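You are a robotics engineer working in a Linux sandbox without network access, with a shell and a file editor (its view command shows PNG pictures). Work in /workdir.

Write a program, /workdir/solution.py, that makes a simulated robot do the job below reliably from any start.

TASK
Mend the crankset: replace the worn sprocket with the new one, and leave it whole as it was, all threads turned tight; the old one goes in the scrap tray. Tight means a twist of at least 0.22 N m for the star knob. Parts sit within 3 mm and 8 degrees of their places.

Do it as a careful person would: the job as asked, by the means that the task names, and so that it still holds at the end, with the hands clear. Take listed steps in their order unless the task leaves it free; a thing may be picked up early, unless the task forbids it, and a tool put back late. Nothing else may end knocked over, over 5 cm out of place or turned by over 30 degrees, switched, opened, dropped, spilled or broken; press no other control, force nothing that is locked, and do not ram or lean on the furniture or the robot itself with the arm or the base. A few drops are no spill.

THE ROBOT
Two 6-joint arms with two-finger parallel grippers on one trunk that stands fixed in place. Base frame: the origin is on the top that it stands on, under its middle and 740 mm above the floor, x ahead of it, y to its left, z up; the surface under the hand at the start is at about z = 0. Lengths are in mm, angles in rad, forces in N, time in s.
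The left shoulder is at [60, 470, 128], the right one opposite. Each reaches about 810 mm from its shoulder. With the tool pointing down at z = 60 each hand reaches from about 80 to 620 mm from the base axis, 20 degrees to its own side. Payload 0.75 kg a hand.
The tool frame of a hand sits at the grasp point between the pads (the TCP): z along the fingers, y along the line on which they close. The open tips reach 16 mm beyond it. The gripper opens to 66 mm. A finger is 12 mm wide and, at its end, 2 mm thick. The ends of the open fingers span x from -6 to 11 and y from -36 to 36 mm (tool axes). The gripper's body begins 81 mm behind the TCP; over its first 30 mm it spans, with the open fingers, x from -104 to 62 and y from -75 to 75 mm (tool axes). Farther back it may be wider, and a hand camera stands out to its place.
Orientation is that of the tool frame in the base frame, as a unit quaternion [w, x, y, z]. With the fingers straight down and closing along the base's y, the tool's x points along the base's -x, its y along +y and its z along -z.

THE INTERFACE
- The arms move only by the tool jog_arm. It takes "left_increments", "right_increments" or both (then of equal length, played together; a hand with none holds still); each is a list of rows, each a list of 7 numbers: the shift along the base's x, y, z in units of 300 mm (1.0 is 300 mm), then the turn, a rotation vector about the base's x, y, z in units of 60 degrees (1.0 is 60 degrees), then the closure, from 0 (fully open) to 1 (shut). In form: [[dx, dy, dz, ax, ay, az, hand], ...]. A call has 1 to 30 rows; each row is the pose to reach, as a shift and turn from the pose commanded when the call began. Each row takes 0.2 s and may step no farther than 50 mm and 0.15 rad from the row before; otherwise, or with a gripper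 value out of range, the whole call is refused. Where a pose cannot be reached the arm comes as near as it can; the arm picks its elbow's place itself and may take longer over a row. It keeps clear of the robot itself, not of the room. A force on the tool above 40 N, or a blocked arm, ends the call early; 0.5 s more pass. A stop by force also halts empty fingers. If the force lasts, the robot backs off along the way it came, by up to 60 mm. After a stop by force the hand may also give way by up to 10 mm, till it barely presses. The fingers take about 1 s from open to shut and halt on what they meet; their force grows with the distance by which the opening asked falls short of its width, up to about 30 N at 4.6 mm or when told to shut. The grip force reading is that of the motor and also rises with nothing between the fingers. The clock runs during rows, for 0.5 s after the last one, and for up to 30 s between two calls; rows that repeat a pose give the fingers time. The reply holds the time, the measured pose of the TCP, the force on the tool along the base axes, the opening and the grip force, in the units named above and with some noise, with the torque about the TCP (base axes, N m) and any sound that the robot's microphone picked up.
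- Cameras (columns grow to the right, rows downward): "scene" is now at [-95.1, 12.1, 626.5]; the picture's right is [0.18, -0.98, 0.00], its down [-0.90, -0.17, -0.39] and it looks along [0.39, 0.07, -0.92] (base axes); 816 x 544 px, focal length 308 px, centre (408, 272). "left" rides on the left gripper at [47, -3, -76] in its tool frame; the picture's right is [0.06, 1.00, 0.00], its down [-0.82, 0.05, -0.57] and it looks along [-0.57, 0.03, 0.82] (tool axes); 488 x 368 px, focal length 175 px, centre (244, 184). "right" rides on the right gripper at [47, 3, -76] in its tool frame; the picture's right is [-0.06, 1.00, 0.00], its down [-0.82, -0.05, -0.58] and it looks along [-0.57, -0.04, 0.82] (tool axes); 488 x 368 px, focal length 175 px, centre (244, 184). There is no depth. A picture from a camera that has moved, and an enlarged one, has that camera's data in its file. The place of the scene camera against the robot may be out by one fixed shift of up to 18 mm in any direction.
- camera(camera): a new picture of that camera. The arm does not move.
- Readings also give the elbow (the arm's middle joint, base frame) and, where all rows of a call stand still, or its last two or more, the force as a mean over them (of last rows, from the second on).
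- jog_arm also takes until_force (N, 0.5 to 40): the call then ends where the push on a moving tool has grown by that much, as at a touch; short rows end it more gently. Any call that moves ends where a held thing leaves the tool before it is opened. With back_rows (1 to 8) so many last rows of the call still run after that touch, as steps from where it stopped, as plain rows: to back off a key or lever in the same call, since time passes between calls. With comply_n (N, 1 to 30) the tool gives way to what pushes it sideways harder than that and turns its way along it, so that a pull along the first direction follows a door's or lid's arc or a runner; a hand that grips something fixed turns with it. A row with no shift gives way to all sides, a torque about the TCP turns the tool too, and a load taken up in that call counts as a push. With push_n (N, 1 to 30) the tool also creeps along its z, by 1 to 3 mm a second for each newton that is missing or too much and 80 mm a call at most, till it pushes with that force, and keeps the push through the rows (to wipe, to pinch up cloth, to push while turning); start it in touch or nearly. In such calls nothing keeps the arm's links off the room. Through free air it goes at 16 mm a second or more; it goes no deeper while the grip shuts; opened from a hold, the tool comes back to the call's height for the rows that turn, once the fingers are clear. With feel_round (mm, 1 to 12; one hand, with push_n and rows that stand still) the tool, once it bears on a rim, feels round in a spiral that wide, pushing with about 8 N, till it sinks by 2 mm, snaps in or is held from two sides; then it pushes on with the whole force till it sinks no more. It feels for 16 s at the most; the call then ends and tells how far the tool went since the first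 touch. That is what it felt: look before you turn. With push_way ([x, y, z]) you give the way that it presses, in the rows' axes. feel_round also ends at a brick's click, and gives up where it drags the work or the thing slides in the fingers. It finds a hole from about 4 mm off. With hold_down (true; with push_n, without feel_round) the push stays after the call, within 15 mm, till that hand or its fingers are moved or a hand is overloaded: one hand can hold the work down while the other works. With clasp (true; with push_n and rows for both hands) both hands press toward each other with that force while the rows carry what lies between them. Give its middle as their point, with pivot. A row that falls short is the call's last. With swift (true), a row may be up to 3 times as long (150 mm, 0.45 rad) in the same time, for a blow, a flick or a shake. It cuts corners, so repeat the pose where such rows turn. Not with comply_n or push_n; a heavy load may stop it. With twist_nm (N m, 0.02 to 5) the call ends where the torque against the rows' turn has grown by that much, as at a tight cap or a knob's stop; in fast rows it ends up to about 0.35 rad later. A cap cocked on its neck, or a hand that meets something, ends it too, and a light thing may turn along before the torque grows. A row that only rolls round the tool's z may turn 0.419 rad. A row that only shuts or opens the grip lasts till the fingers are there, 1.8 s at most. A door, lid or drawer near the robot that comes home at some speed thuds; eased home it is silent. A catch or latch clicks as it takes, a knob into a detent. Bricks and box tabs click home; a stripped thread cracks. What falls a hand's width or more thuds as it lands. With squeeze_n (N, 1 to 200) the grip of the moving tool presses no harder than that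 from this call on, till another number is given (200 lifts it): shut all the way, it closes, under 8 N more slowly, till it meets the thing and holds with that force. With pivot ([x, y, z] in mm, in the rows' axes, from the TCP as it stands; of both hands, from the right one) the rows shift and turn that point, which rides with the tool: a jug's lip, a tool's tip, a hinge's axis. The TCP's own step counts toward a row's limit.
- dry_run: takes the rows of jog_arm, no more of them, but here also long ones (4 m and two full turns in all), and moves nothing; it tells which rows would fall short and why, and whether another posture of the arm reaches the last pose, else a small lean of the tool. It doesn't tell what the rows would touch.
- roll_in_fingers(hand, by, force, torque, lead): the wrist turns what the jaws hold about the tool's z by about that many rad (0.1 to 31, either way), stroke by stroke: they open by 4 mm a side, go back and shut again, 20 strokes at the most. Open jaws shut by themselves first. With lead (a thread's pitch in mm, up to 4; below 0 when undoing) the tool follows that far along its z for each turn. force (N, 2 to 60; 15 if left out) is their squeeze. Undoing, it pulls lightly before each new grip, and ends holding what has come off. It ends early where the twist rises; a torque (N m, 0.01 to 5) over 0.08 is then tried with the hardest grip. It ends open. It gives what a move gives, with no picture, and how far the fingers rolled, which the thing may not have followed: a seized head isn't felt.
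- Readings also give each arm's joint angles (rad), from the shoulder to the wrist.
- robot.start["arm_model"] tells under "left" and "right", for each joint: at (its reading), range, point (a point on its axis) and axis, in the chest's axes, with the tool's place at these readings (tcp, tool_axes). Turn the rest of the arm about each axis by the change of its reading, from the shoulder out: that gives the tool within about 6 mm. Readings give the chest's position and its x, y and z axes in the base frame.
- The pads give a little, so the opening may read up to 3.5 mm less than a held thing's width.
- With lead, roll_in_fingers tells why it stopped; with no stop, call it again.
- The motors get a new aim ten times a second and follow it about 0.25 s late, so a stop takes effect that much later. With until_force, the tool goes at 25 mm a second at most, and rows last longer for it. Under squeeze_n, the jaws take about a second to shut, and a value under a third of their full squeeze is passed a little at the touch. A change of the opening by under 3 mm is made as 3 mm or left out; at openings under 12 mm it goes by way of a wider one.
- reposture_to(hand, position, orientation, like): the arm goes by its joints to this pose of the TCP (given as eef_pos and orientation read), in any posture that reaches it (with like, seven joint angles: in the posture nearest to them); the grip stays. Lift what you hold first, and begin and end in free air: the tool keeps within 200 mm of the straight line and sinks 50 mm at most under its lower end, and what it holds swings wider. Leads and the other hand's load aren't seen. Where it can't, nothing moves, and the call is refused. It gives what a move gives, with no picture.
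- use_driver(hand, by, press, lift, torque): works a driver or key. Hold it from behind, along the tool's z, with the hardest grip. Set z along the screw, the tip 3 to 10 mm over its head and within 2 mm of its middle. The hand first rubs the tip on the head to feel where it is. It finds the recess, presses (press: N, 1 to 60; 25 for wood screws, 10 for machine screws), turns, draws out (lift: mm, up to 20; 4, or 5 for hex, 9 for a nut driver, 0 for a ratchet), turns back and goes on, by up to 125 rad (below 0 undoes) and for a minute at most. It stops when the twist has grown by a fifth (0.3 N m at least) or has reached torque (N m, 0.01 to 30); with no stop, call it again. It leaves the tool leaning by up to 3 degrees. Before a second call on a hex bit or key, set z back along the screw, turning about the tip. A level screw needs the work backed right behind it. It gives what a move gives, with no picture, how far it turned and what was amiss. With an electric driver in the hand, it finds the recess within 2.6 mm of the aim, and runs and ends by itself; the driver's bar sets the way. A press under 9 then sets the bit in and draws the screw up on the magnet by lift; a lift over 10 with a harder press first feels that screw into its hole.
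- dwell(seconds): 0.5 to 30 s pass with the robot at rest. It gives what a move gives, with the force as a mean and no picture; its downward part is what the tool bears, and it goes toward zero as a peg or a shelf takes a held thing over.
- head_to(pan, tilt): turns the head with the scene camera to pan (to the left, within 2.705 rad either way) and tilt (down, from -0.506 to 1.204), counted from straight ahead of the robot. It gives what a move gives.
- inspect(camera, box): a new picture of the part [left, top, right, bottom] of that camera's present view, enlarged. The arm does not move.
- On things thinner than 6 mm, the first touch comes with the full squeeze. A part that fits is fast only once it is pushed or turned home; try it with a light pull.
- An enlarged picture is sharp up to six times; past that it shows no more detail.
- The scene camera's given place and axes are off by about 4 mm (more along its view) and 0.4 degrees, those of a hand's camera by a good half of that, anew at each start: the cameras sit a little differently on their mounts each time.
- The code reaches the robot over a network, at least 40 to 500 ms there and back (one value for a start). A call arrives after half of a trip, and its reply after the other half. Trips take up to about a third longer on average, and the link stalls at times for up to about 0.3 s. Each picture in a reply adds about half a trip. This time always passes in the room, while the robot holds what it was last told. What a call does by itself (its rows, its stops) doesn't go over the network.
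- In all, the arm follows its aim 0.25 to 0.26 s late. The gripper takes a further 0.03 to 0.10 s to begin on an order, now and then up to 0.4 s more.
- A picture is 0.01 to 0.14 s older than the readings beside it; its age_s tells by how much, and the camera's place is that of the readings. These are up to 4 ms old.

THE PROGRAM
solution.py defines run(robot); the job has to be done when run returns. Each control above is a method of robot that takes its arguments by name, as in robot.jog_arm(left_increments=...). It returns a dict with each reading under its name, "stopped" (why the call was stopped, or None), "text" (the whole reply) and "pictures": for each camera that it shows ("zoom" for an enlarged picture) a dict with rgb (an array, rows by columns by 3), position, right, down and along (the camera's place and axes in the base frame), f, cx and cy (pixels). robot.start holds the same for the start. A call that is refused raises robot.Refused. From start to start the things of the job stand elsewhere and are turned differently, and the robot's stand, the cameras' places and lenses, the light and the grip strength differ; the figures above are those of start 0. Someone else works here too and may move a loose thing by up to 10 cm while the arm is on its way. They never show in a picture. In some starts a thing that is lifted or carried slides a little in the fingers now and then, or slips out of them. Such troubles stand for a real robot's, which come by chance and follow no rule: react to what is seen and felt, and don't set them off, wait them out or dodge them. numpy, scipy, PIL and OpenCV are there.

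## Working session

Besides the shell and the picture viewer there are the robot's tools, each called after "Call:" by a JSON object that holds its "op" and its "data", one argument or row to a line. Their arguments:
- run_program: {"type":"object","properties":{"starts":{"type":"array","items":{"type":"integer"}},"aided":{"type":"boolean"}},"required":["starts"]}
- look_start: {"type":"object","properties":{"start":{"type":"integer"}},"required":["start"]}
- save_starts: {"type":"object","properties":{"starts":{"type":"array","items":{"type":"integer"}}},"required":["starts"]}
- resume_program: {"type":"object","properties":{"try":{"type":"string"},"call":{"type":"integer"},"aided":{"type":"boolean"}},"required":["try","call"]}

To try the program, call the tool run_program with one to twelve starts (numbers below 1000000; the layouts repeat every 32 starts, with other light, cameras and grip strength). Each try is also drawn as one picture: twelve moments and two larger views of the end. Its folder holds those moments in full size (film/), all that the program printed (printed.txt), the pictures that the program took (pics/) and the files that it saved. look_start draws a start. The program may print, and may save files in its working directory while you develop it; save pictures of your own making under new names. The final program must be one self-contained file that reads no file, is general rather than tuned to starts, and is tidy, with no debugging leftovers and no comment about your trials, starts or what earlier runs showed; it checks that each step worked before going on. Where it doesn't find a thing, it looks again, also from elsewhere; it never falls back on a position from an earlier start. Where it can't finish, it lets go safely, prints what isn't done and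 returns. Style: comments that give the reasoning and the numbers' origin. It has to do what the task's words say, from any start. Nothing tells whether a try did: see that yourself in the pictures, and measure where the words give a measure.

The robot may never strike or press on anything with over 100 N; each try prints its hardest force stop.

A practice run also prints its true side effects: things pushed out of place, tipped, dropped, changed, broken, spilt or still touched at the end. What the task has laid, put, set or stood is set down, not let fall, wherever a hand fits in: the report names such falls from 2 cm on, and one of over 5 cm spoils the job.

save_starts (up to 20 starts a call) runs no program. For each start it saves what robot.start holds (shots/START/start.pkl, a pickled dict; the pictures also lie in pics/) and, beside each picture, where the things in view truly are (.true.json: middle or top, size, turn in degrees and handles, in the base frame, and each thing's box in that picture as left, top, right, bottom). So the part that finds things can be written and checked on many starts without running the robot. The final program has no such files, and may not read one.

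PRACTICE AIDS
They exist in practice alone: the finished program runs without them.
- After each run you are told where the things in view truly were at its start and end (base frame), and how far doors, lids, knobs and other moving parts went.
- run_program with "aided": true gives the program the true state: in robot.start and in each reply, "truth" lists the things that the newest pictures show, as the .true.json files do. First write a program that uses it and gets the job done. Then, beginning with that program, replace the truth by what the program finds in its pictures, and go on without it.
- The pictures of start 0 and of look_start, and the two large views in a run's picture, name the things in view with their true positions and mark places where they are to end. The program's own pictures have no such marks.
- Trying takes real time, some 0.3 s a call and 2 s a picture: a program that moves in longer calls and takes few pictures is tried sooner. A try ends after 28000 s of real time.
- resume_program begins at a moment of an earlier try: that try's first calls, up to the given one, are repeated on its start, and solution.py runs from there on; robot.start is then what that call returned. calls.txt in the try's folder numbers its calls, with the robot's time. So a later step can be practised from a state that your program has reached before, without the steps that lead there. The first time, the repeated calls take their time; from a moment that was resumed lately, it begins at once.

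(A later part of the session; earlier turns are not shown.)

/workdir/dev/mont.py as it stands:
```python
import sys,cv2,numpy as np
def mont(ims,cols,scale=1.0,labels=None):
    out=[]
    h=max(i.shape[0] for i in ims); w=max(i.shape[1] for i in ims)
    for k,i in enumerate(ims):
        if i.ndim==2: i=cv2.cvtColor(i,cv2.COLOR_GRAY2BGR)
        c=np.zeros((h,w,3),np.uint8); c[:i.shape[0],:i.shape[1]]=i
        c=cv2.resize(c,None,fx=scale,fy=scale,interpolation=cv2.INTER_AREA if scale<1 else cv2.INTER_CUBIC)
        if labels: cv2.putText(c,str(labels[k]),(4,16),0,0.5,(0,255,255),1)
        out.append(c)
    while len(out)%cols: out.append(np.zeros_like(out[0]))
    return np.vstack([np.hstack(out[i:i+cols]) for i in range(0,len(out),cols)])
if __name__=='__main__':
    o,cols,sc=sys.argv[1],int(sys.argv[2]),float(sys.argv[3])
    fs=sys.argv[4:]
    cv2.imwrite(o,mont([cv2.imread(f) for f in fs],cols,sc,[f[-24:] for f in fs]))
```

```bash
cd /workdir; d=$(ls -d runs/* | tail -1); ls $d $d/pics; cut -c1-200 $d/printed.txt | sed 's/  */ /g; s/gap.*//'
```

```text
runs/005_start0:
calls.txt
film
film.png
log.pkl
pics
printed.txt
solution.py

runs/005_start0/pics:
000_left.json
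000_left.png
000_right.json
000_right.png
000_scene.json
000_scene.png
010_right.json
010_right.png
011_scene.json
011_scene.png
012_zoom.json
012_zoom.png
104_right.json
104_right.png
105_zoom.json
105_zoom.png
107_right.json
107_right.png
108_zoom.json
108_zoom.png
110_right.json
110_right.png
111_zoom.json
111_zoom.png
114_right.json
114_right.png
115_zoom.json
115_zoom.png
118_right.json
118_right.png
119_zoom.json
119_zoom.png
121_right.json
121_right.png
122_zoom.json
122_zoom.png
 cmd [ 200. -250. 300.] err [-1.3 -3.9 -0.4] [-0.8 0.1 -0.1] q [ 1. -0.3 0. 1.646 0.002 1.815 1. ] F [-2.9 -4.4 -5.5] [-0.15, 0.11, 0.03] 
 cmd [ 150. -140. 260.] err [-1. -3.2 -1.4] [-1.3 1. -0.5] q [ 1.302 -0.051 0. 1.529 0.005 1.684 -1.831] F [-1.7 -8.6 -4.3] [-0.15, 0.11, -0.01] 
 cmd [ 150. -140. 220.] err [-0.6 0. 2.2] [-0.5 0.5 -0.1] q [ 1.304 -0.051 0. 1.651 0.005 1.552 -1.838] F [0.5 2.7 3.7] [-0.18, 0.01, -0.04] 
 cmd [ 150. -140. 220.] err [-1.2 0.1 1.4] [-0.5 0.7 -0.1] q [ 1.302 -0.051 0. 1.653 0.009 1.55 -1.84 ] F [-0.15, 1.49, 2.94] [-0.12, -0.05, -0.03] 
 cmd [ 150. -140. 220.] err [-1.2 0.1 1.4] [-0.5 0.7 -0.1] q [ 1.302 -0.051 0. 1.653 0.009 1.55 -1.84 ] F [-0.06, 1.27, 2.48] [-0.08, -0.03, -0.03] 
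 cmd [ 150. -140. 220.] err [-1.2 0.1 1.3] [-0.5 0.7 -0.1] q [ 1.302 -0.051 0. 1.653 0.009 1.55 -1.84 ] F [-0.14, 1.22, 2.64] [-0.05, -0.04, 0.02] 
 cmd [ 151. -140. 220.] err [-1.5 -0.1 1.3] [-0.5 0.7 -0.2] q [ 1.3 -0.051 0. 1.653 0.009 1.55 -1.84 ] F [-0.2, 0.32, 2.33] [-0.13, -0.02, -0.02] 
 cmd [ 152. -140. 220.] err [-1.5 -0.4 1.2] [-0.5 0.7 -0.1] q [ 1.299 -0.051 0. 1.653 0.009 1.55 -1.841] F [-0.14, 0.16, 1.82] [-0.1, -0.02, -0.01] 
 cmd [ 153. -140. 220.] err [-1.4 -0.5 1.5] [-0.5 0.7 -0.1] q [ 1.295 -0.051 0. 1.653 0.009 1.55 -1.847] F [-0.58, -0.72, 1.42] [-0.15, -0.02, -0.02] 
 cmd [ 154. -140. 220.] err [-2. -0.6 1.5] [-0.5 0.7 -0.1] q [ 1.293 -0.051 0. 1.653 0.009 1.55 -1.848] F [-0.54, 0.06, 2.28] [-0.12, 0.0, -0.04] 
 cmd [ 155. -140. 220.] err [-1.6 -1.1 1.4] [-0.5 0.7 -0.1] q [ 1.29 -0.051 0. 1.653 0.009 1.55 -1.852] F [-0.76, -0.74, 1.27] [-0.08, -0.02, -0.04] 
 cmd [ 156. -140. 220.] err [-1.9 -1. 0.7] [-0.6 0.7 -0.1] q [ 1.286 -0.049 0. 1.653 0.009 1.55 -1.854] F [-1.31, -2.89, -0.27] [-0.09, -0.02, -0.02] 
 cmd [ 155. -140. 220.] err [-0.9 -1. 0.7] [-0.6 0.7 -0.1] q [ 1.286 -0.049 0. 1.653 0.009 1.55 -1.854] F [-0.45, -1.8, 0.1] [-0.04, -0.05, -0.01] 
 cmd [ 154. -140. 220.] err [ 0. -1. 0.7] [-0.6 0.7 -0.1] q [ 1.288 -0.049 0. 1.653 0.009 1.55 -1.854] F [0.01, -0.74, 0.96] [-0.02, -0.05, 0.0] 
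 cmd [ 153. -140. 220.] err [-0.1 -0.8 0.7] [-0.5 0.7 0. ] q [ 1.29 -0.049 0. 1.653 0.009 1.548 -1.854] F [0.99, 2.05, 3.09] [-0.17, 0.04, 0.02] 
 cmd [ 152. -140. 220.] err [ 0. -0.5 0.6] [-0.5 0.7 0. ] q [ 1.293 -0.049 0. 1.653 0.009 1.548 -1.85 ] F [0.93, 0.79, 1.95] [0.02, -0.05, 0.01] 
 cmd [ 151. -140. 220.] err [ 0.5 -0.6 -0.2] [-0.6 0.7 0. ] q [ 1.295 -0.049 0. 1.656 0.009 1.548 -1.848] F [1.14, 3.15, 3.6] [-0.21, 0.0, 0.03] 
 cmd [ 150. -140. 220.] err [ 0.5 -0.3 0.1] [-0.6 0.7 0. ] q [ 1.297 -0.049 0. 1.656 0.009 1.548 -1.845] F [0.77, 1.18, 2.56] [-0.11, -0.01, 0.05] 
 cmd [ 149. -140. 220.] err [ 0.7 -0.1 0. ] [-0.6 0.7 0. ] q [ 1.3 -0.049 0. 1.656 0.009 1.548 -1.841] F [0.89, 1.08, 2.26] [-0.09, -0.03, 0.0] 
 cmd [ 148. -140. 220.] err [0.8 0. 0. ] [-0.7 0.7 0. ] q [ 1.304 -0.049 0. 1.656 0.009 1.548 -1.84 ] F [1.48, 3.5, 3.82] [-0.19, -0.02, 0.02] 
 cmd [ 147. -140. 220.] err [ 0.5 -0.2 -0.6] [-0.8 0.7 0. ] q [ 1.307 -0.049 0. 1.658 0.009 1.548 -1.836] F [1.58, 3.67, 3.46] [-0.15, -0.07, 0.01] 
 cmd [ 146. -140. 220.] err [ 1.1 -0.1 -0.6] [-0.8 0.7 0. ] q [ 1.309 -0.049 0. 1.658 0.009 1.548 -1.834] F [1.59, 3.3, 2.91] [-0.14, -0.04, 0.03] 
 cmd [ 145. -140. 220.] err [ 1. 0.4 -0.6] [-0.8 0.7 0. ] q [ 1.311 -0.049 0. 1.658 0.009 1.548 -1.831] F [1.12, 3.96, 3.24] [-0.11, -0.02, 0.03] 
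 cmd [ 144. -140. 220.] err [ 0.7 0.4 -0.7] [-0.8 0.7 0. ] q [ 1.314 -0.049 0. 1.658 0.009 1.548 -1.829] F [1.57, 3.69, 3.5] [-0.13, -0.03, 0.02] 
 cmd [ 145. -140. 220.] err [-0.3 0.4 -0.7] [-0.8 0.7 0. ] q [ 1.314 -0.049 0. 1.658 0.009 1.548 -1.829] F [0.97, 2.34, 2.82] [-0.13, -0.03, 0.01] 
 cmd [ 146. -140. 220.] err [-1.3 0.4 -0.7] [-0.8 0.7 0. ] q [ 1.314 -0.049 0. 1.658 0.009 1.548 -1.829] F [0.43, 1.49, 1.84] [-0.08, -0.02, 0.02] 
 cmd [ 147. -140. 220.] err [-1.1 0.5 -0.7] [-0.8 0.7 -0.1] q [ 1.311 -0.049 0. 1.658 0.009 1.548 -1.829] F [0.3, 2.53, 2.75] [-0.11, -0.01, -0.05] 
 cmd [ 148. -140. 220.] err [-1.1 -0.1 -0.7] [-0.8 0.7 -0.1] q [ 1.309 -0.049 0. 1.658 0.009 1.548 -1.833] F [-0.12, 3.04, 2.63] [-0.1, -0.02, 0.01] 
 cmd [ 149. -140. 220.] err [-1.3 -0.3 -0.5] [-0.8 0.7 -0.1] q [ 1.306 -0.049 0. 1.658 0.009 1.548 -1.834] F [-0.67, 0.67, 1.17] [-0.09, -0.01, -0.02] 
 cmd [ 150. -140. 220.] err [-1.6 -0.3 -0.7] [-0.8 0.7 -0.2] q [ 1.304 -0.049 0. 1.658 0.009 1.548 -1.836] F [-0.69, 0.4, 0.97] [-0.13, -0.03, -0.04] 
 cmd [ 150. -139. 220.] err [-1.5 -1.4 -0.7] [-0.8 0.7 -0.2] q [ 1.302 -0.049 0. 1.658 0.009 1.548 -1.838] F [-0.99, -2.02, -0.67] [-0.08, -0.04, -0.03] 
 cmd [ 150. -138. 220.] err [-1.5 -2.4 -0.7] [-0.8 0.7 -0.2] q [ 1.302 -0.049 0. 1.658 0.009 1.548 -1.838] F [-1.9, -4.74, -2.1] [-0.08, -0.06, -0.03] 
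 cmd [ 150. -137. 220.] err [-1.2 -3.2 -1.2] [-0.9 0.8 -0.2] q [ 1.302 -0.047 0. 1.658 0.009 1.548 -1.838] F [-2.09, -7.07, -3.69] [-0.03, -0.03, -0.04] 
 cmd [ 150. -136. 220.] err [-0.8 -3.2 -1.4] [-0.9 0.8 -0.2] q [ 1.302 -0.044 0. 1.655 0.009 1.548 -1.838] F [-2.01, -7.71, -4.56] [0.07, -0.06, 0.0] 
 cmd [ 150. -135. 220.] err [-0.5 -3.1 -1.5] [-0.9 0.8 -0.2] q [ 1.302 -0.04 0. 1.651 0.009 1.548 -1.838] F [-2.03, -7.78, -4.42] [0.12, -0.09, 0.0] 
 cmd [ 150. -134. 220.] err [-0.8 -3. -1.8] [-0.9 0.8 -0.1] q [ 1.304 -0.037 0. 1.648 0.009 1.548 -1.838] F [-1.37, -7.72, -4.41] [0.1, -0.05, 0.02] 
 cmd [ 150. -135. 220.] err [-0.8 -2. -1.8] [-0.9 0.8 -0.1] q [ 1.304 -0.037 0. 1.648 0.009 1.548 -1.838] F [-1.09, -4.82, -2.72] [0.04, -0.06, -0.03] 
 cmd [ 150. -136. 220.] err [-0.8 -1. -1.8] [-0.9 0.8 -0.1] q [ 1.304 -0.037 0. 1.648 0.009 1.548 -1.838] F [-0.38, -2.11, -0.61] [-0.04, -0.04, 0.0] 
 cmd [ 150. -137. 220.] err [-0.8 0. -1.8] [-0.9 0.8 -0.1] q [ 1.304 -0.037 0. 1.648 0.009 1.548 -1.838] F [-0.28, 0.59, 0.74] [-0.02, -0.04, -0.05] 
 cmd [ 150. -138. 220.] err [-0.7 0.9 -1.8] [-0.9 0.8 -0.1] q [ 1.304 -0.037 0. 1.648 0.009 1.548 -1.838] F [0.36, 3.47, 2.31] [-0.06, -0.03, 0.01] 
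 cmd [ 150. -139. 220.] err [-1. 1.1 -2.7] [-1. 0.8 -0.1] q [ 1.304 -0.037 0. 1.651 0.009 1.548 -1.838] F [1.25, 5.67, 3.55] [-0.1, 0.03, 0.01] 
 cmd [ 150. -140. 220.] err [-0.4 1.4 -3.5] [-1.1 0.9 -0.2] q [ 1.302 -0.037 0. 1.655 0.009 1.548 -1.838] F [1.57, 6.37, 3.34] [-0.11, -0.04, 0.01] 
 cmd [ 150. -141. 220.] err [-0.4 2.2 -3.8] [-1.3 0.9 -0.2] q [ 1.302 -0.037 0. 1.655 0.009 1.548 -1.838] F [1.64, 6.87, 3.34] [-0.09, -0.03, 0.01] 
 cmd [ 150. -142. 220.] err [-0.7 2. -5.3] [-1.5 0.9 -0.2] q [ 1.302 -0.037 0. 1.66 0.009 1.548 -1.838] F [1.47, 7.89, 3.42] [-0.15, 0.01, -0.04] 
 cmd [ 150. -143. 220.] err [-0.8 2.5 -5.8] [-1.6 1. -0.2] q [ 1.302 -0.038 0. 1.663 0.009 1.548 -1.838] F [1.81, 8.81, 3.06] [-0.08, -0.03, -0.01] 
 cmd [ 150. -144. 220.] err [-1. 2.6 -6. ] [-1.7 1. -0.2] q [ 1.302 -0.04 0. 1.667 0.009 1.548 -1.84 ] F [2.12, 8.69, 3.54] [-0.19, -0.03, -0.02] 
 cmd [ 150. -145. 220.] err [-0.1 2.2 -5.6] [-1.6 1. -0.2] q [ 1.299 -0.045 0. 1.67 0.009 1.548 -1.841] F [1.95, 8.78, 3.47] [-0.09, -0.06, -0.01] 
 cmd [ 150. -146. 220.] err [-0.7 1.8 -6.1] [-1.7 1. -0.2] q [ 1.299 -0.049 0. 1.676 0.009 1.548 -1.841] F [1.47, 8.78, 3.33] [-0.18, -0.01, -0.03] 
 cmd [ 150. -145. 220.] err [-0.6 0.7 -6.1] [-1.7 1. -0.2] q [ 1.299 -0.049 0. 1.676 0.009 1.548 -1.841] F [0.9, 6.1, 1.97] [-0.18, -0.01, -0.02] 
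 cmd [ 150. -144. 220.] err [-0.6 -0.3 -6.1] [-1.7 1. -0.2] q [ 1.299 -0.049 0. 1.676 0.009 1.548 -1.841] F [0.41, 3.52, 0.58] [-0.13, -0.01, -0.01] 
 cmd [ 150. -143. 220.] err [-0.6 -1.3 -6.1] [-1.7 1. -0.2] q [ 1.299 -0.049 0. 1.676 0.009 1.548 -1.841] F [0.32, 0.82, -0.75] [-0.13, -0.03, 0.0] 
 cmd [ 150. -142. 220.] err [-0.6 -2.3 -6.1] [-1.7 1. -0.2] q [ 1.299 -0.049 0. 1.676 0.009 1.548 -1.841] F [-0.29, -1.4, -2.49] [-0.1, -0.07, -0.05] 
 cmd [ 150. -141. 220.] err [-0.6 -3.3 -6.1] [-1.7 1. -0.2] q [ 1.299 -0.049 0. 1.676 0.009 1.548 -1.841] F [-0.63, -4.43, -3.74] [-0.11, -0.02, -0.02] 
 cmd [ 150. -140. 220.] err [-0.7 -3.1 -4.8] [-1.5 0.9 -0.1] q [ 1.3 -0.049 0. 1.672 0.009 1.548 -1.841] F [-0.68, -5.44, -3.98] [-0.07, -0.02, 0.05] 
 cmd [ 150. -140. 221.] err [-0.6 -2.2 -4.4] [-1.1 0.9 -0.1] q [ 1.3 -0.049 0. 1.667 0.009 1.548 -1.841] F [-1.3, -5.68, -4.72] [0.15, -0.1, 0.01] 
 cmd [ 150. -140. 222.] err [-0.7 -2.3 -4.4] [-1.1 0.9 -0.1] q [ 1.3 -0.049 0. 1.663 0.009 1.552 -1.841] F [-1.47, -5.49, -4.94] [0.14, -0.09, 0.02] 
 cmd [ 150. -140. 223.] err [-0.7 -2.4 -4.3] [-1.3 0.9 -0.1] q [ 1.3 -0.049 0. 1.66 0.009 1.555 -1.841] F [-1.35, -5.61, -4.74] [0.13, -0.11, 0.01] 
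 cmd [ 150. -140. 224.] err [-0.5 -2.6 -4.3] [-1.3 0.9 -0.1] q [ 1.3 -0.049 0. 1.656 0.009 1.559 -1.841] F [-0.91, -5.51, -5.04] [0.16, -0.08, -0.01] 
 cmd [ 150. -140. 225.] err [-0.7 -2.2 -4.7] [-1.3 0.9 -0.1] q [ 1.3 -0.049 0. 1.655 0.009 1.562 -1.841] F [-1.06, -5.2, -4.78] [0.16, -0.12, 0.01] 
 cmd [ 150. -140. 226.] err [-0.7 -2.3 -5.1] [-1.3 0.9 -0.1] q [ 1.3 -0.049 0. 1.653 0.009 1.564 -1.841] F [-1.02, -5.2, -4.71] [0.18, -0.1, 0.02] 
 cmd [ 150. -140. 225.] err [-0.7 -2.3 -4.1] [-1.3 0.9 -0.1] q [ 1.3 -0.049 0. 1.653 0.009 1.564 -1.841] F [-1.16, -4.78, -4.38] [0.08, -0.06, 0.0] 
 cmd [ 150. -140. 224.] err [-0.7 -2.3 -3.1] [-1.3 0.9 -0.1] q [ 1.3 -0.049 0. 1.653 0.009 1.564 -1.841] F [-0.57, -2.65, -2.26] [-0.07, -0.04, 0.01] 
 cmd [ 150. -140. 223.] err [-0.4 -1.5 -2.2] [-1.1 0.8 -0.1] q [ 1.3 -0.049 0. 1.653 0.009 1.56 -1.841] F [0.27, -0.52, 0.5] [-0.18, 0.03, 0.01] 
 cmd [ 150. -140. 222.] err [-0.2 -1. -1.1] [-0.9 0.8 -0.1] q [ 1.3 -0.049 0. 1.653 0.009 1.557 -1.841] F [0.2, -0.24, 1.08] [-0.19, 0.03, 0.03] 
 cmd [ 150. -140. 221.] err [ 0.1 -0.4 0. ] [-0.7 0.7 -0.1] q [ 1.3 -0.049 0. 1.653 0.009 1.553 -1.841] F [0.76, 1.9, 3.16] [-0.17, 0.0, 0.02] 
 cmd [ 150. -140. 220.] err [-0.2 -0.1 0.1] [-0.7 0.7 -0.1] q [ 1.3 -0.049 0. 1.655 0.009 1.55 -1.841] F [1.06, 3.24, 3.43] [-0.19, -0.02, 0.04] 
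 cmd [ 150. -140. 219.] err [-0.2 -0.1 1.1] [-0.7 0.7 -0.1] q [ 1.3 -0.049 0. 1.655 0.009 1.55 -1.841] F [1.47, 3.41, 3.99] [-0.2, 0.02, 0.0] 
 cmd [ 150. -140. 218.] err [-0.1 -0.1 0.3] [-0.6 0.7 -0.1] q [ 1.3 -0.049 0. 1.662 0.009 1.543 -1.841] F [1.37, 3.33, 3.62] [-0.19, -0.02, 0.04] 
 cmd [ 150. -140. 217.] err [0. 0. 0.9] [-0.6 0.7 -0.1] q [ 1.3 -0.049 0. 1.662 0.009 1.541 -1.841] F [1.08, 3.3, 4.19] [-0.21, -0.02, 0.0] 
 cmd [ 150. -140. 216.] err [0.1 0.1 1.7] [-0.5 0.7 -0.1] q [ 1.3 -0.049 0. 1.663 0.009 1.539 -1.841] F [0.94, 3.23, 4.16] [-0.15, 0.0, 0.02] 
 cmd [ 150. -140. 215.] err [0.1 0.2 1.7] [-0.5 0.7 -0.1] q [ 1.3 -0.049 0. 1.667 0.009 1.536 -1.841] F [1.16, 3.37, 4.36] [-0.19, 0.01, 0.0] 
 cmd [ 150. -140. 214.] err [0. 0.1 1.1] [-0.6 0.7 -0.1] q [ 1.3 -0.049 0. 1.672 0.009 1.531 -1.841] F [1.06, 3.08, 4.25] [-0.17, 0.02, 0.01] 
 cmd [ 150. -140. 215.] err [0. 0.1 0.1] [-0.6 0.7 -0.1] q [ 1.3 -0.049 0. 1.672 0.009 1.531 -1.841] F [0.41, 1.75, 2.14] [-0.04, -0.05, -0.01] 
 cmd [ 150. -140. 216.] err [ 0. 0.1 -0.9] [-0.6 0.7 -0.1] q [ 1.3 -0.049 0. 1.672 0.009 1.531 -1.841] F [0.16, -0.03, 0.24] [0.14, -0.11, -0.03] 
 cmd [ 150. -140. 217.] err [-0.1 -0.6 -2. ] [-0.7 0.7 -0.1] q [ 1.3 -0.049 0. 1.672 0.009 1.534 -1.841] F [-0.03, -1.21, -1.4] [0.16, -0.11, 0.02] 
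 cmd [ 150. -140. 218.] err [-0.4 -1.1 -2.8] [-0.9 0.8 -0.1] q [ 1.3 -0.049 0. 1.672 0.009 1.536 -1.841] F [-0.74, -3.79, -2.96] [0.14, -0.1, -0.01] 
 cmd [ 150. -140. 219.] err [-0.6 -1.7 -3.8] [-1.1 0.8 -0.1] q [ 1.3 -0.049 0. 1.672 0.009 1.539 -1.841] F [-1.39, -4.77, -3.94] [0.18, -0.09, -0.02] 
 cmd [ 150. -140. 220.] err [-0.6 -1.8 -4.2] [-1.1 0.8 -0.1] q [ 1.3 -0.049 0. 1.669 0.009 1.543 -1.841] F [-1.37, -5.65, -4.81] [0.16, -0.08, 0.01] 
 cmd [ 150. -140. 180.] err [-0.2 -0.1 3.5] [-0.2 0.6 -0.1] q [ 1.3 -0.044 0. 1.77 0.009 1.419 -1.841] F [0.23, 1.65, 3.71] [-0.19, -0.02, 0.0] 
 cmd [ 170. -140. 180.] err [-2.7 -3.2 -1.6] [-1. 0.9 -0.1] q [ 1.248 -0.024 0. 1.766 0.009 1.419 -1.894] F [-2.58, -7.09, -3.15] [-0.09, 0.03, -0.03] 
 cmd [ 150. -170. 200.] err [ 1.1 2.4 -4.8] [-1.3 1. 0. ] q [ 1.272 -0.119 0. 1.819 0.009 1.47 -1.871] F [3.13, 7.3, 1.56] [0.16, -0.07, 0.02] 
 cmd [ 150. -140. 200.] err [-0.7 -4.2 -2. ] [-0.2 0.8 0.3] q [ 1.297 -0.061 0. 1.742 0.012 1.468 -0.281] F [-1.74, -7.54, -3.38] [-0.15, 0.02, 0.04] 
 cmd [ 150. -140. 200.] err [-0.8 -3.4 -2.5] [-0.7 -0.3 0.2] q [ 1.309 -0.056 0. 1.738 -0.009 1.47 1.306] F [-0.68, -4.68, -2.07] [-0.2, 0.03, 0.03] 
 cmd [ 150. -140. 260.] err [-0.5 -1.7 -2.6] [-0.5 -0.3 0.1] q [ 1.309 -0.056 0. 1.538 -0.009 1.665 1.307] F [-1.4, -6.39, -4.92] [0.21, -0.05, 0.03] 
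```

```bash
cd /workdir; p=runs/005_start0/pics; python3 dev/mont.py dev/m.png 3 1 $p/010_right.png $p/104_right.png $p/105_zoom.png $p/114_right.png $p/118_right.png $p/122_zoom.png;  python3 dev/mont.py dev/a.png 2 0.9 $p/011_scene.png $p/012_zoom.png
```

```text
(no output)
```

View /workdir/dev/m.png

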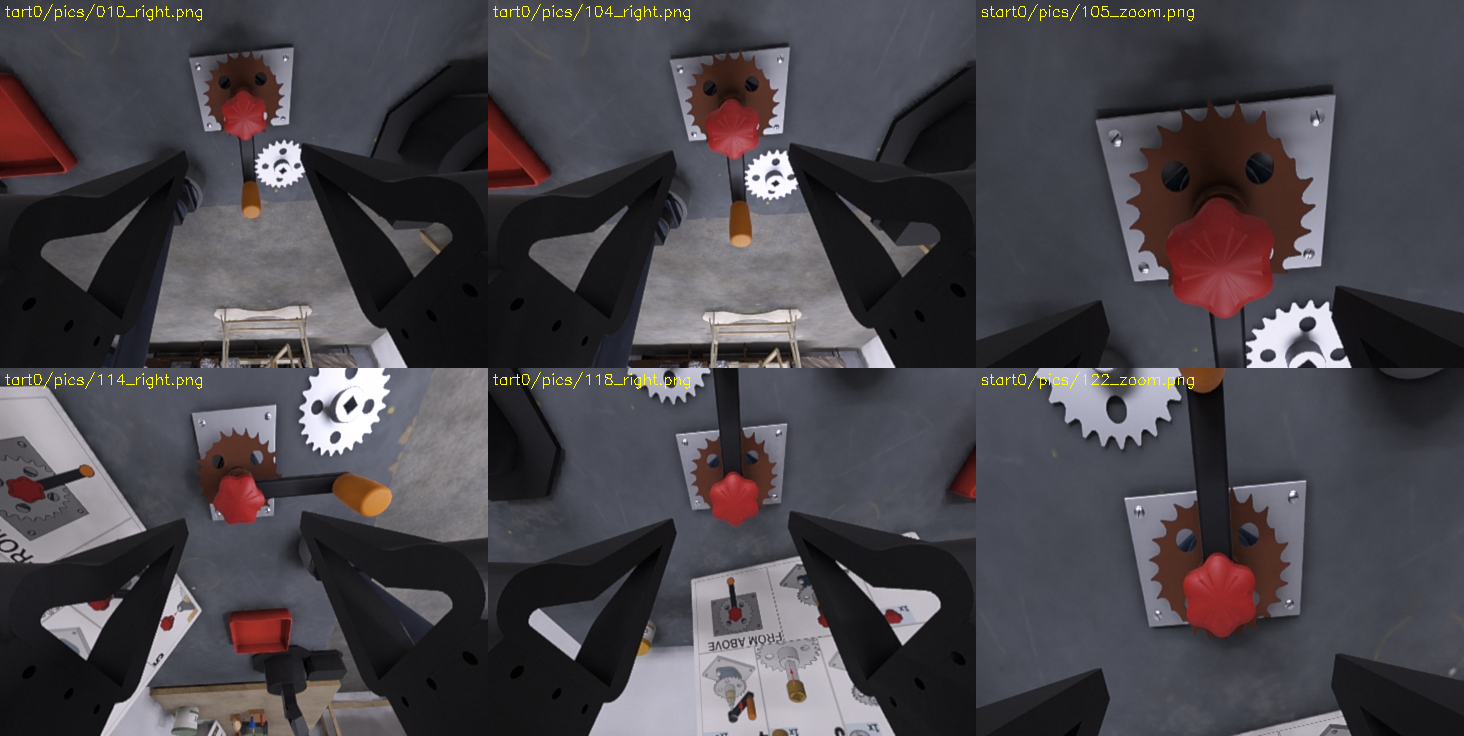

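View /workdir/dev/a.png

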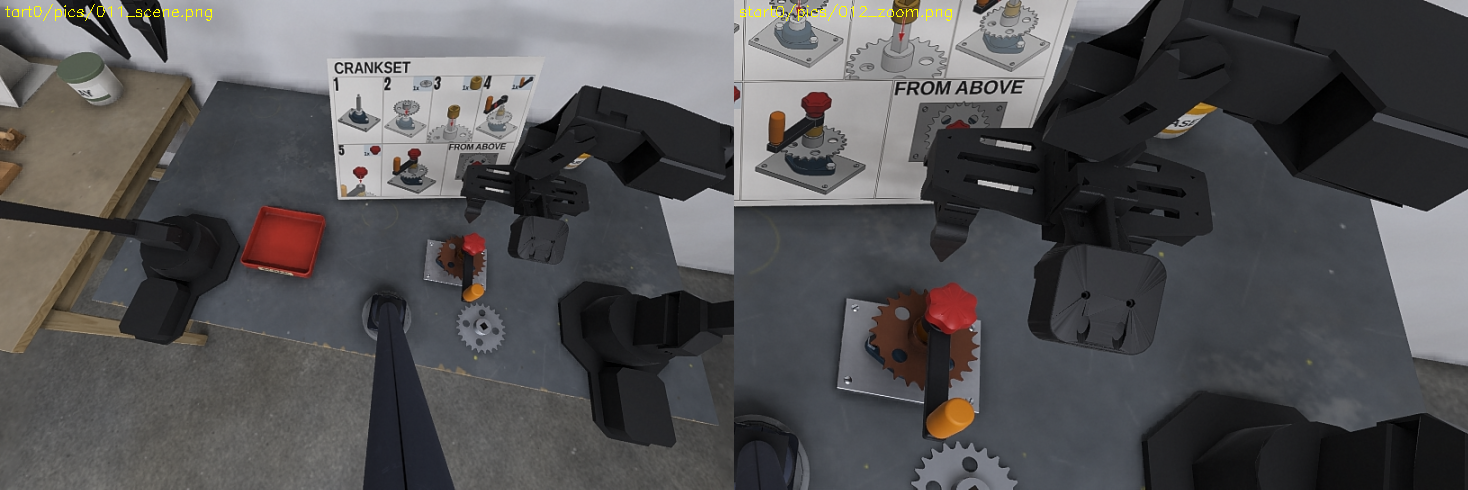

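```bash
cd /workdir; cat > dev/u.py <<'E'
import numpy as np, cv2, json, pickle, sys, glob
sys.path.insert(0,'/workdir/dev')
from mont import mont
np.set_printoptions(suppress=True,linewidth=170,precision=3)
def loadpic(path):
    d=json.load(open(path.replace('.png','.json')))
    d={k:(np.array(v) if isinstance(v,list) else v) for k,v in d.items()}
    d['rgb']=cv2.imread(path)[:,:,::-1].copy(); return d
def rundir(n): return glob.glob(f'/workdir/runs/{int(n):03d}_*')[0]
def loadlog(n):
    L=pickle.load(open(rundir(n)+'/log.pkl','rb'))
    return L
def pic(e):
    p=dict(list(e[2]['pictures'].values())[0]); p['rgb']=cv2.imdecode(p['rgb'],1); return p
def rect(p,c,z,half,res,gain=1,grid=10):
    n=int(2*half/res); u=(np.arange(n)+.5)*res-half
    X,Y=np.meshgrid(c[0]+u,c[1]-u); P=np.stack([X,Y,0*X+z],-1)-p['position']
    d=P@p['along']; mx=p['cx']+p['f']*(P@p['right'])/d-.5; my=p['cy']+p['f']*(P@p['down'])/d-.5
    im=cv2.remap(p['rgb'][:,:,::-1],mx.astype('f'),my.astype('f'),cv2.INTER_CUBIC)
    im=np.clip(im*float(gain),0,255).astype('uint8')
    if grid:
        for a in np.arange(-(half//grid)*grid,half,grid):
            for b in np.arange(-(half//grid)*grid,half,grid):
                cv2.circle(im,(int((a+half)/res),int((b+half)/res)),2 if a==0 or b==0 else 1,(0,255,0),-1)
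    return im
E
python3 -c "
import sys; sys.path.insert(0,'dev')
from u import *
p=loadpic('runs/004_start0/pics/005_zoom.png'); q=loadpic('runs/004_start0/pics/006_zoom.png')
cv2.imwrite('dev/m.png',mont([rect(p,(150,-140),8,75,.3,1.5),rect(p,(150,-140),133,37.5,.15,1.5),rect(p,(100,-140),102,75,.3,2.5),rect(q,(19,-202),3,62.5,.25,1.5),rect(q,(19,-202),21,25,.1,1.5),rect(p,(150,-140),53,62.5,.25,2)],3))"
```

```text
(no output)
```

View /workdir/dev/m.png

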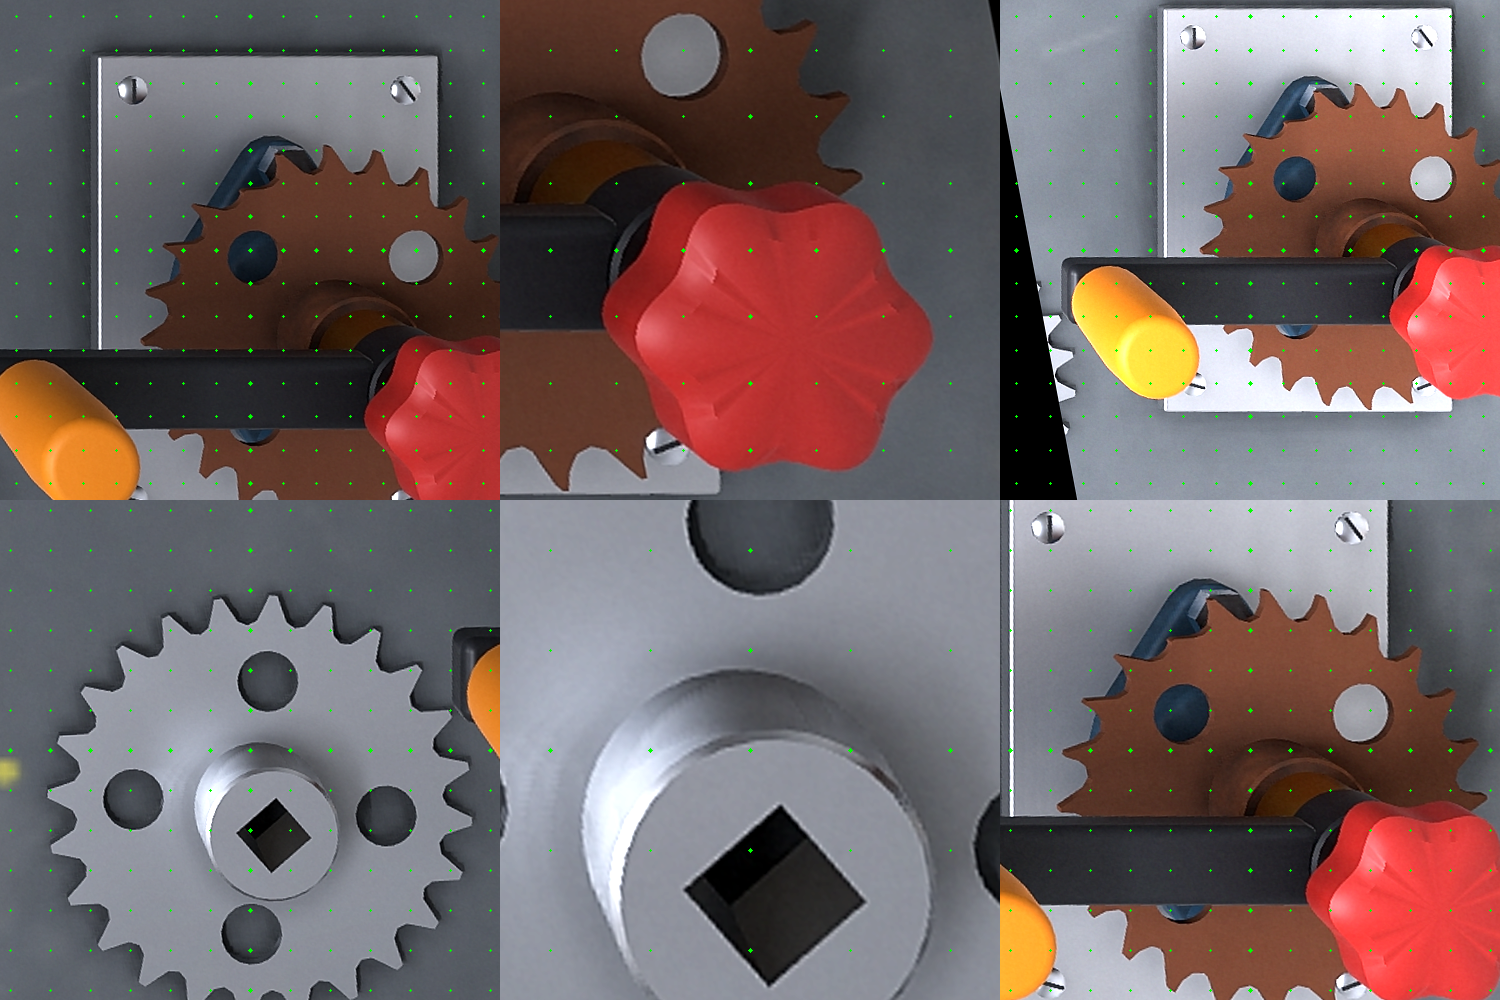

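```bash
cd /workdir; cat > dev/vis0.py <<'E'
import numpy as np, cv2
from scipy.spatial.transform import Rotation as Rot
def rv(v): return Rot.from_rotvec(v).as_matrix()
def lg(R): return Rot.from_matrix(R).as_rotvec()
def pose(p=(0,0,0),R=None,yaw=0.):
    T=np.eye(4); T[:3,:3]=rv([0,0,yaw]) if R is None else R; T[:3,3]=p; return T
inv=np.linalg.inv
def tf(T,P): return np.asarray(P,float)@T[:3,:3].T+T[:3,3]
class View:
    def __init__(s,p,fix=None):
        s.rgb=p['rgb']; s.f=p['f']; s.c=np.array([p['cx'],p['cy']])-.5
        U,_,V=np.linalg.svd(np.column_stack([p['right'],p['down'],p['along']]))
        s.T=pose(p['position'],U@V)
        if fix is not None: s.T=fix@s.T
        s.im=cv2.GaussianBlur(np.sqrt(s.rgb.astype('f')+4),(0,0),1.0)
    def px(s,P):
        Q=(P-s.T[:3,3])@s.T[:3,:3]; return s.c+s.f*Q[...,:2]/np.maximum(Q[...,2:],1)
    def at(s,uv):
        uv=uv.astype('f'); sh=uv.shape[:-1]; uv=uv.reshape(sh[0],-1,2)
        return cv2.remap(s.im,uv[...,0],uv[...,1],cv2.INTER_LINEAR,borderMode=cv2.BORDER_REPLICATE).reshape(*sh,3)
    def inside(s,uv,m=3):
        h,w=s.rgb.shape[:2]; return (uv[...,0]>m)&(uv[...,0]<w-m)&(uv[...,1]>m)&(uv[...,1]<h-m)
def ring(r,z,n,c=(0,0)):
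    a=(np.arange(n)+.5)*2*np.pi/n
    return np.column_stack([c[0]+r*np.cos(a),c[1]+r*np.sin(a),0*a+z,-np.sin(a),np.cos(a),0*a])
def line(a,b,n,m=.08):
    a,b=np.array(a,float),np.array(b,float); t=np.linspace(m,1-m,n)[:,None]
    return np.hstack([a+t*(b-a),0*t+(b-a)/np.linalg.norm(b-a)])
def box(hx,hy,z,n,m=.08):
    c=[(hx,-hy,z),(hx,hy,z),(-hx,hy,z),(-hx,-hy,z)]
    return np.vstack([line(c[i],c[(i+1)%4],n,m) for i in range(4)])
def flanks(eye,r,z0,z1,n,c=(0,0)):
    d=eye[:2]-c; D=np.linalg.norm(d); a=np.arctan2(d[1],d[0]); b=np.arccos(min(1,r/D)); o=[]
    for s in (1,-1):
        x,y=c[0]+r*np.cos(a+s*b),c[1]+r*np.sin(a+s*b); o.append(line((x,y,(z0,z1)[s<0]),(x,y,(z1,z0)[s<0]),n))
    return np.vstack(o)
def hidden(P,eye,solids):
    h=np.zeros(len(P),bool); d=(eye-P); k=d[:,:2]/d[:,2:]
    for x,y,r,z0,z1 in solids:
        lo=np.maximum(z0-P[:,2],0.2); hi=z1-P[:,2]; o=P[:,:2]-[x,y]
        t=np.clip(-(o*k).sum(1)/((k*k).sum(1)+1e-9),lo,hi)
        h|=(hi>lo)&(np.linalg.norm(o+k*t[:,None],axis=1)<r)
    return h
def project(v,T,E):
    P=tf(T,E[:,:3]); uv=v.px(P); t=v.px(P+.1*E[:,3:6]@T[:3,:3].T)-uv; t/=np.linalg.norm(t,axis=1,keepdims=True)+1e-12
    return P,uv,np.column_stack([t[:,1],-t[:,0]]),t
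def edges_near(v,uv,n,t,reach,thr=.12):
    s=np.arange(-reach-1,reach+1.01,.5)
    pr=sum(v.at(uv[:,None]+s[:,None]*n[:,None]+k*t[:,None]) for k in (-1.5,0,1.5))/3
    g=np.linalg.norm(pr[:,2:]-pr[:,:-2],axis=2); s=s[2:-2]
    a,b,c=g[:,:-2],g[:,1:-1],g[:,2:]
    sc=np.where((b>=a)&(b>=c)&(b>thr),np.sqrt(b)*np.exp(-(s/reach)**2),0)
    i=sc.argmax(1); k=np.arange(len(i)); a,b,c=a[k,i],b[k,i],c[k,i]
    return s[i]+.25*(c-a)/np.maximum(2*b-a-c,1e-6)*(sc[k,i]>0), np.where(sc[k,i]>0,b,0)
def coarse(v,model,T,reach,yaws=(0,)):
    gx=cv2.Sobel(v.im,-1,1,0)/8; gy=cv2.Sobel(v.im,-1,0,1)/8
    G=[]
    for a in np.arange(8)*np.pi/8:
        g=np.linalg.norm(gx*np.cos(a)+gy*np.sin(a),axis=2)-.7*np.linalg.norm(-gx*np.sin(a)+gy*np.cos(a),axis=2)
        G.append(np.pad(cv2.GaussianBlur(cv2.dilate(np.clip(g,0,.6).astype('f'),np.ones((3,3))),(0,0),1.5),reach))
    best=(-1,); E=model(tf(inv(T),v.T[:3,3]))
    for y in yaws:
      for sc in (.95,1,1.05):
        U=T@pose(yaw=y); U[:3,3]=v.T[:3,3]+sc*(U[:3,3]-v.T[:3,3]); P,uv,n,t=project(v,U,E); ok=v.inside(uv)
        acc=np.zeros((2*reach+1,)*2,'f')
        for (x,yy),b in zip(np.round(uv[ok]).astype(int),np.round(np.arctan2(n[ok,1],n[ok,0])*8/np.pi).astype(int)%8):
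            acc+=G[b][yy:yy+2*reach+1,x:x+2*reach+1]
        j,i=np.unravel_index(acc.argmax(),acc.shape)
        if acc.max()>best[0]: best=(acc.max(),U,np.array([i,j])-reach,P[ok].mean(0))
    _,U,d,m=best; U[:3,3]+=v.T[:3,:2]@d*((m-v.T[:3,3])@v.T[:3,2])/v.f
    return U
def fit(v,model,T,sig=(20,20,20,.1,.1,.1),reaches=(10,8,6,4,3,2,2),T0=None):
    T=T.copy(); T0=T.copy() if T0 is None else T0; W=np.diag(1/np.square(sig))
    for reach in reaches:
        E=model(tf(inv(T),v.T[:3,3])); P,uv,n,t=project(v,T,E); ok=v.inside(uv); E,uv,n,t=E[ok],uv[ok],n[ok],t[ok]
        d,g=edges_near(v,uv,n,t,reach); tgt=uv+d[:,None]*n
        for it in range(4):
            P=tf(T,E[:,:3]); u=v.px(P); r=((tgt-u)*n).sum(1)
            Jt=np.column_stack([((v.px(P+.01*e)-u)*n).sum(1)/.01 for e in np.eye(3)])
            J=np.hstack([Jt,np.cross(P-T[:3,3],Jt)])
            w=np.minimum(g/.4,1)/(1+(r/(reach*.3))**2)**2/(reach*.5)**2
            x0=np.r_[T0[:3,3]-T[:3,3],lg(T0[:3,:3]@T[:3,:3].T)]
            H=J.T@(J*w[:,None])+W; x=np.linalg.solve(H,J.T@(w*r)+W@x0)
            T[:3,3]+=x[:3]; T[:3,:3]=rv(x[3:])@T[:3,:3]
    good=(g>0)&(abs(r)<1)
    return T,dict(q=good.mean(),uv=u,good=good,r=r,E=E,tgt=tgt,n=n,g=g,cov=inv(H))
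def draw(v,info,s=2,gain=1.4):
    im=cv2.resize(np.clip(v.rgb[:,:,::-1]*gain,0,255).astype('uint8'),None,fx=s,fy=s,interpolation=cv2.INTER_CUBIC)
    for u,g in zip(info['uv'],info['good']): cv2.circle(im,tuple(int(round(k)) for k in (u+.5)*s-.5),1,(0,255,0) if g else (255,0,255),-1)
    return im
SOL=[(0,0,53,50,53),(0,0,16,53,105),(0,0,23,115,133),(100,0,12,100,155)]+[(x,0,11,92,103) for x in range(10,111,8)]+[(0,0,30,8,36),(0,34,14,8,22),(0,-34,14,8,22)]
def whole(eye,hx=50,hy=65,hz=8,rh=31,zs=53):
    E=np.vstack([box(hx,hy,hz,40,.02)]+[ring(7.4,zs,14,(a*rh/2**.5,b*rh/2**.5)) for a in (1,-1) for b in (1,-1)])
    return E[~hidden(E[:,:3],eye,SOL)]
E
cat > dev/t1.py <<'E'
from u import *; from vis0 import *
L=loadlog(5); ims=[]
W=pose((150,-140,0),yaw=np.pi)
for e in L:
    if e[2]['pictures'] and e[1]['camera']=='right':
        v=View(pic(e)); T=coarse(v,whole,W,50,np.radians([-6,-3,0,3,6])); T,i=fit(v,whole,T)
        C=W@inv(T)@v.T
        print(round(i['q'],2),v.T[:3,3],C[:3,3]-v.T[:3,3],np.degrees(lg(C[:3,:3]@v.T[:3,:3].T)))
        if e[0]=='inspect': ims.append(draw(v,i,1.5))
v=View(loadpic(rundir(4)+'/pics/005_zoom.png')); T=coarse(v,whole,W,80); T,i=fit(v,whole,T,sig=(20,20,20,.007,.007,.007)); print(T,i['q'])
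cv2.imwrite('m.png',mont(ims[2:5]+[draw(v,i,.9)],2))
E
cd dev; python3 t1.py
```

```text
0.85 [ 196.2 -142.6  297.5] [ -4.061   0.165 -19.74 ] [ 0.226 -0.47  -1.322]
0.81 [ 197.1 -143.5  260.1] [ -3.18    0.543 -17.328] [ 0.162 -0.357 -1.374]
0.78 [ 197.1 -143.5  260.1] [  0.481   7.628 -17.477] [-1.464  0.513 -1.403]
0.8 [ 214.7 -145.3  254.5] [ -3.426   4.138 -16.827] [-0.691 -0.239 -1.335]
0.78 [ 214.7 -145.3  254.5] [ -2.541   3.369 -16.627] [-0.525 -0.026 -1.336]
0.76 [ 198.9 -169.1  271.4] [ -6.624   0.149 -18.492] [ 0.574 -1.118 -1.22 ]
0.46 [ 198.9 -169.1  271.4] [  1.104   5.554 -14.875] [-0.97   1.389 -3.312]
0.93 [ 147.4 -190.3  275. ] [ -1.564 -24.812  -3.059] [ 6.734  0.614 -1.332]
0.92 [ 147.4 -190.3  275. ] [ -2.496 -23.468  -3.471] [ 6.421  0.462 -1.251]
0.84 [ 102.4 -139.3  273.9] [  0.015   4.954 -17.978] [-0.206  0.683 -1.36 ]
0.75 [ 102.4 -139.3  273.9] [ -0.866   6.042 -17.996] [-0.447  0.568 -1.357]
0.85 [ 102.8 -137.8  333.8] [  2.547  10.408 -22.207] [-1.102  1.029 -1.244]
0.76 [ 102.8 -137.8  333.8] [  2.372   7.039 -21.684] [-0.502  1.081 -1.262]
[[  -1.       0.001    0.001  148.065]
 [  -0.001   -1.       0.001 -143.909]
 [   0.001    0.001    1.      19.827]
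 [   0.       0.       0.       1.   ]] 0.6585365853658537
```

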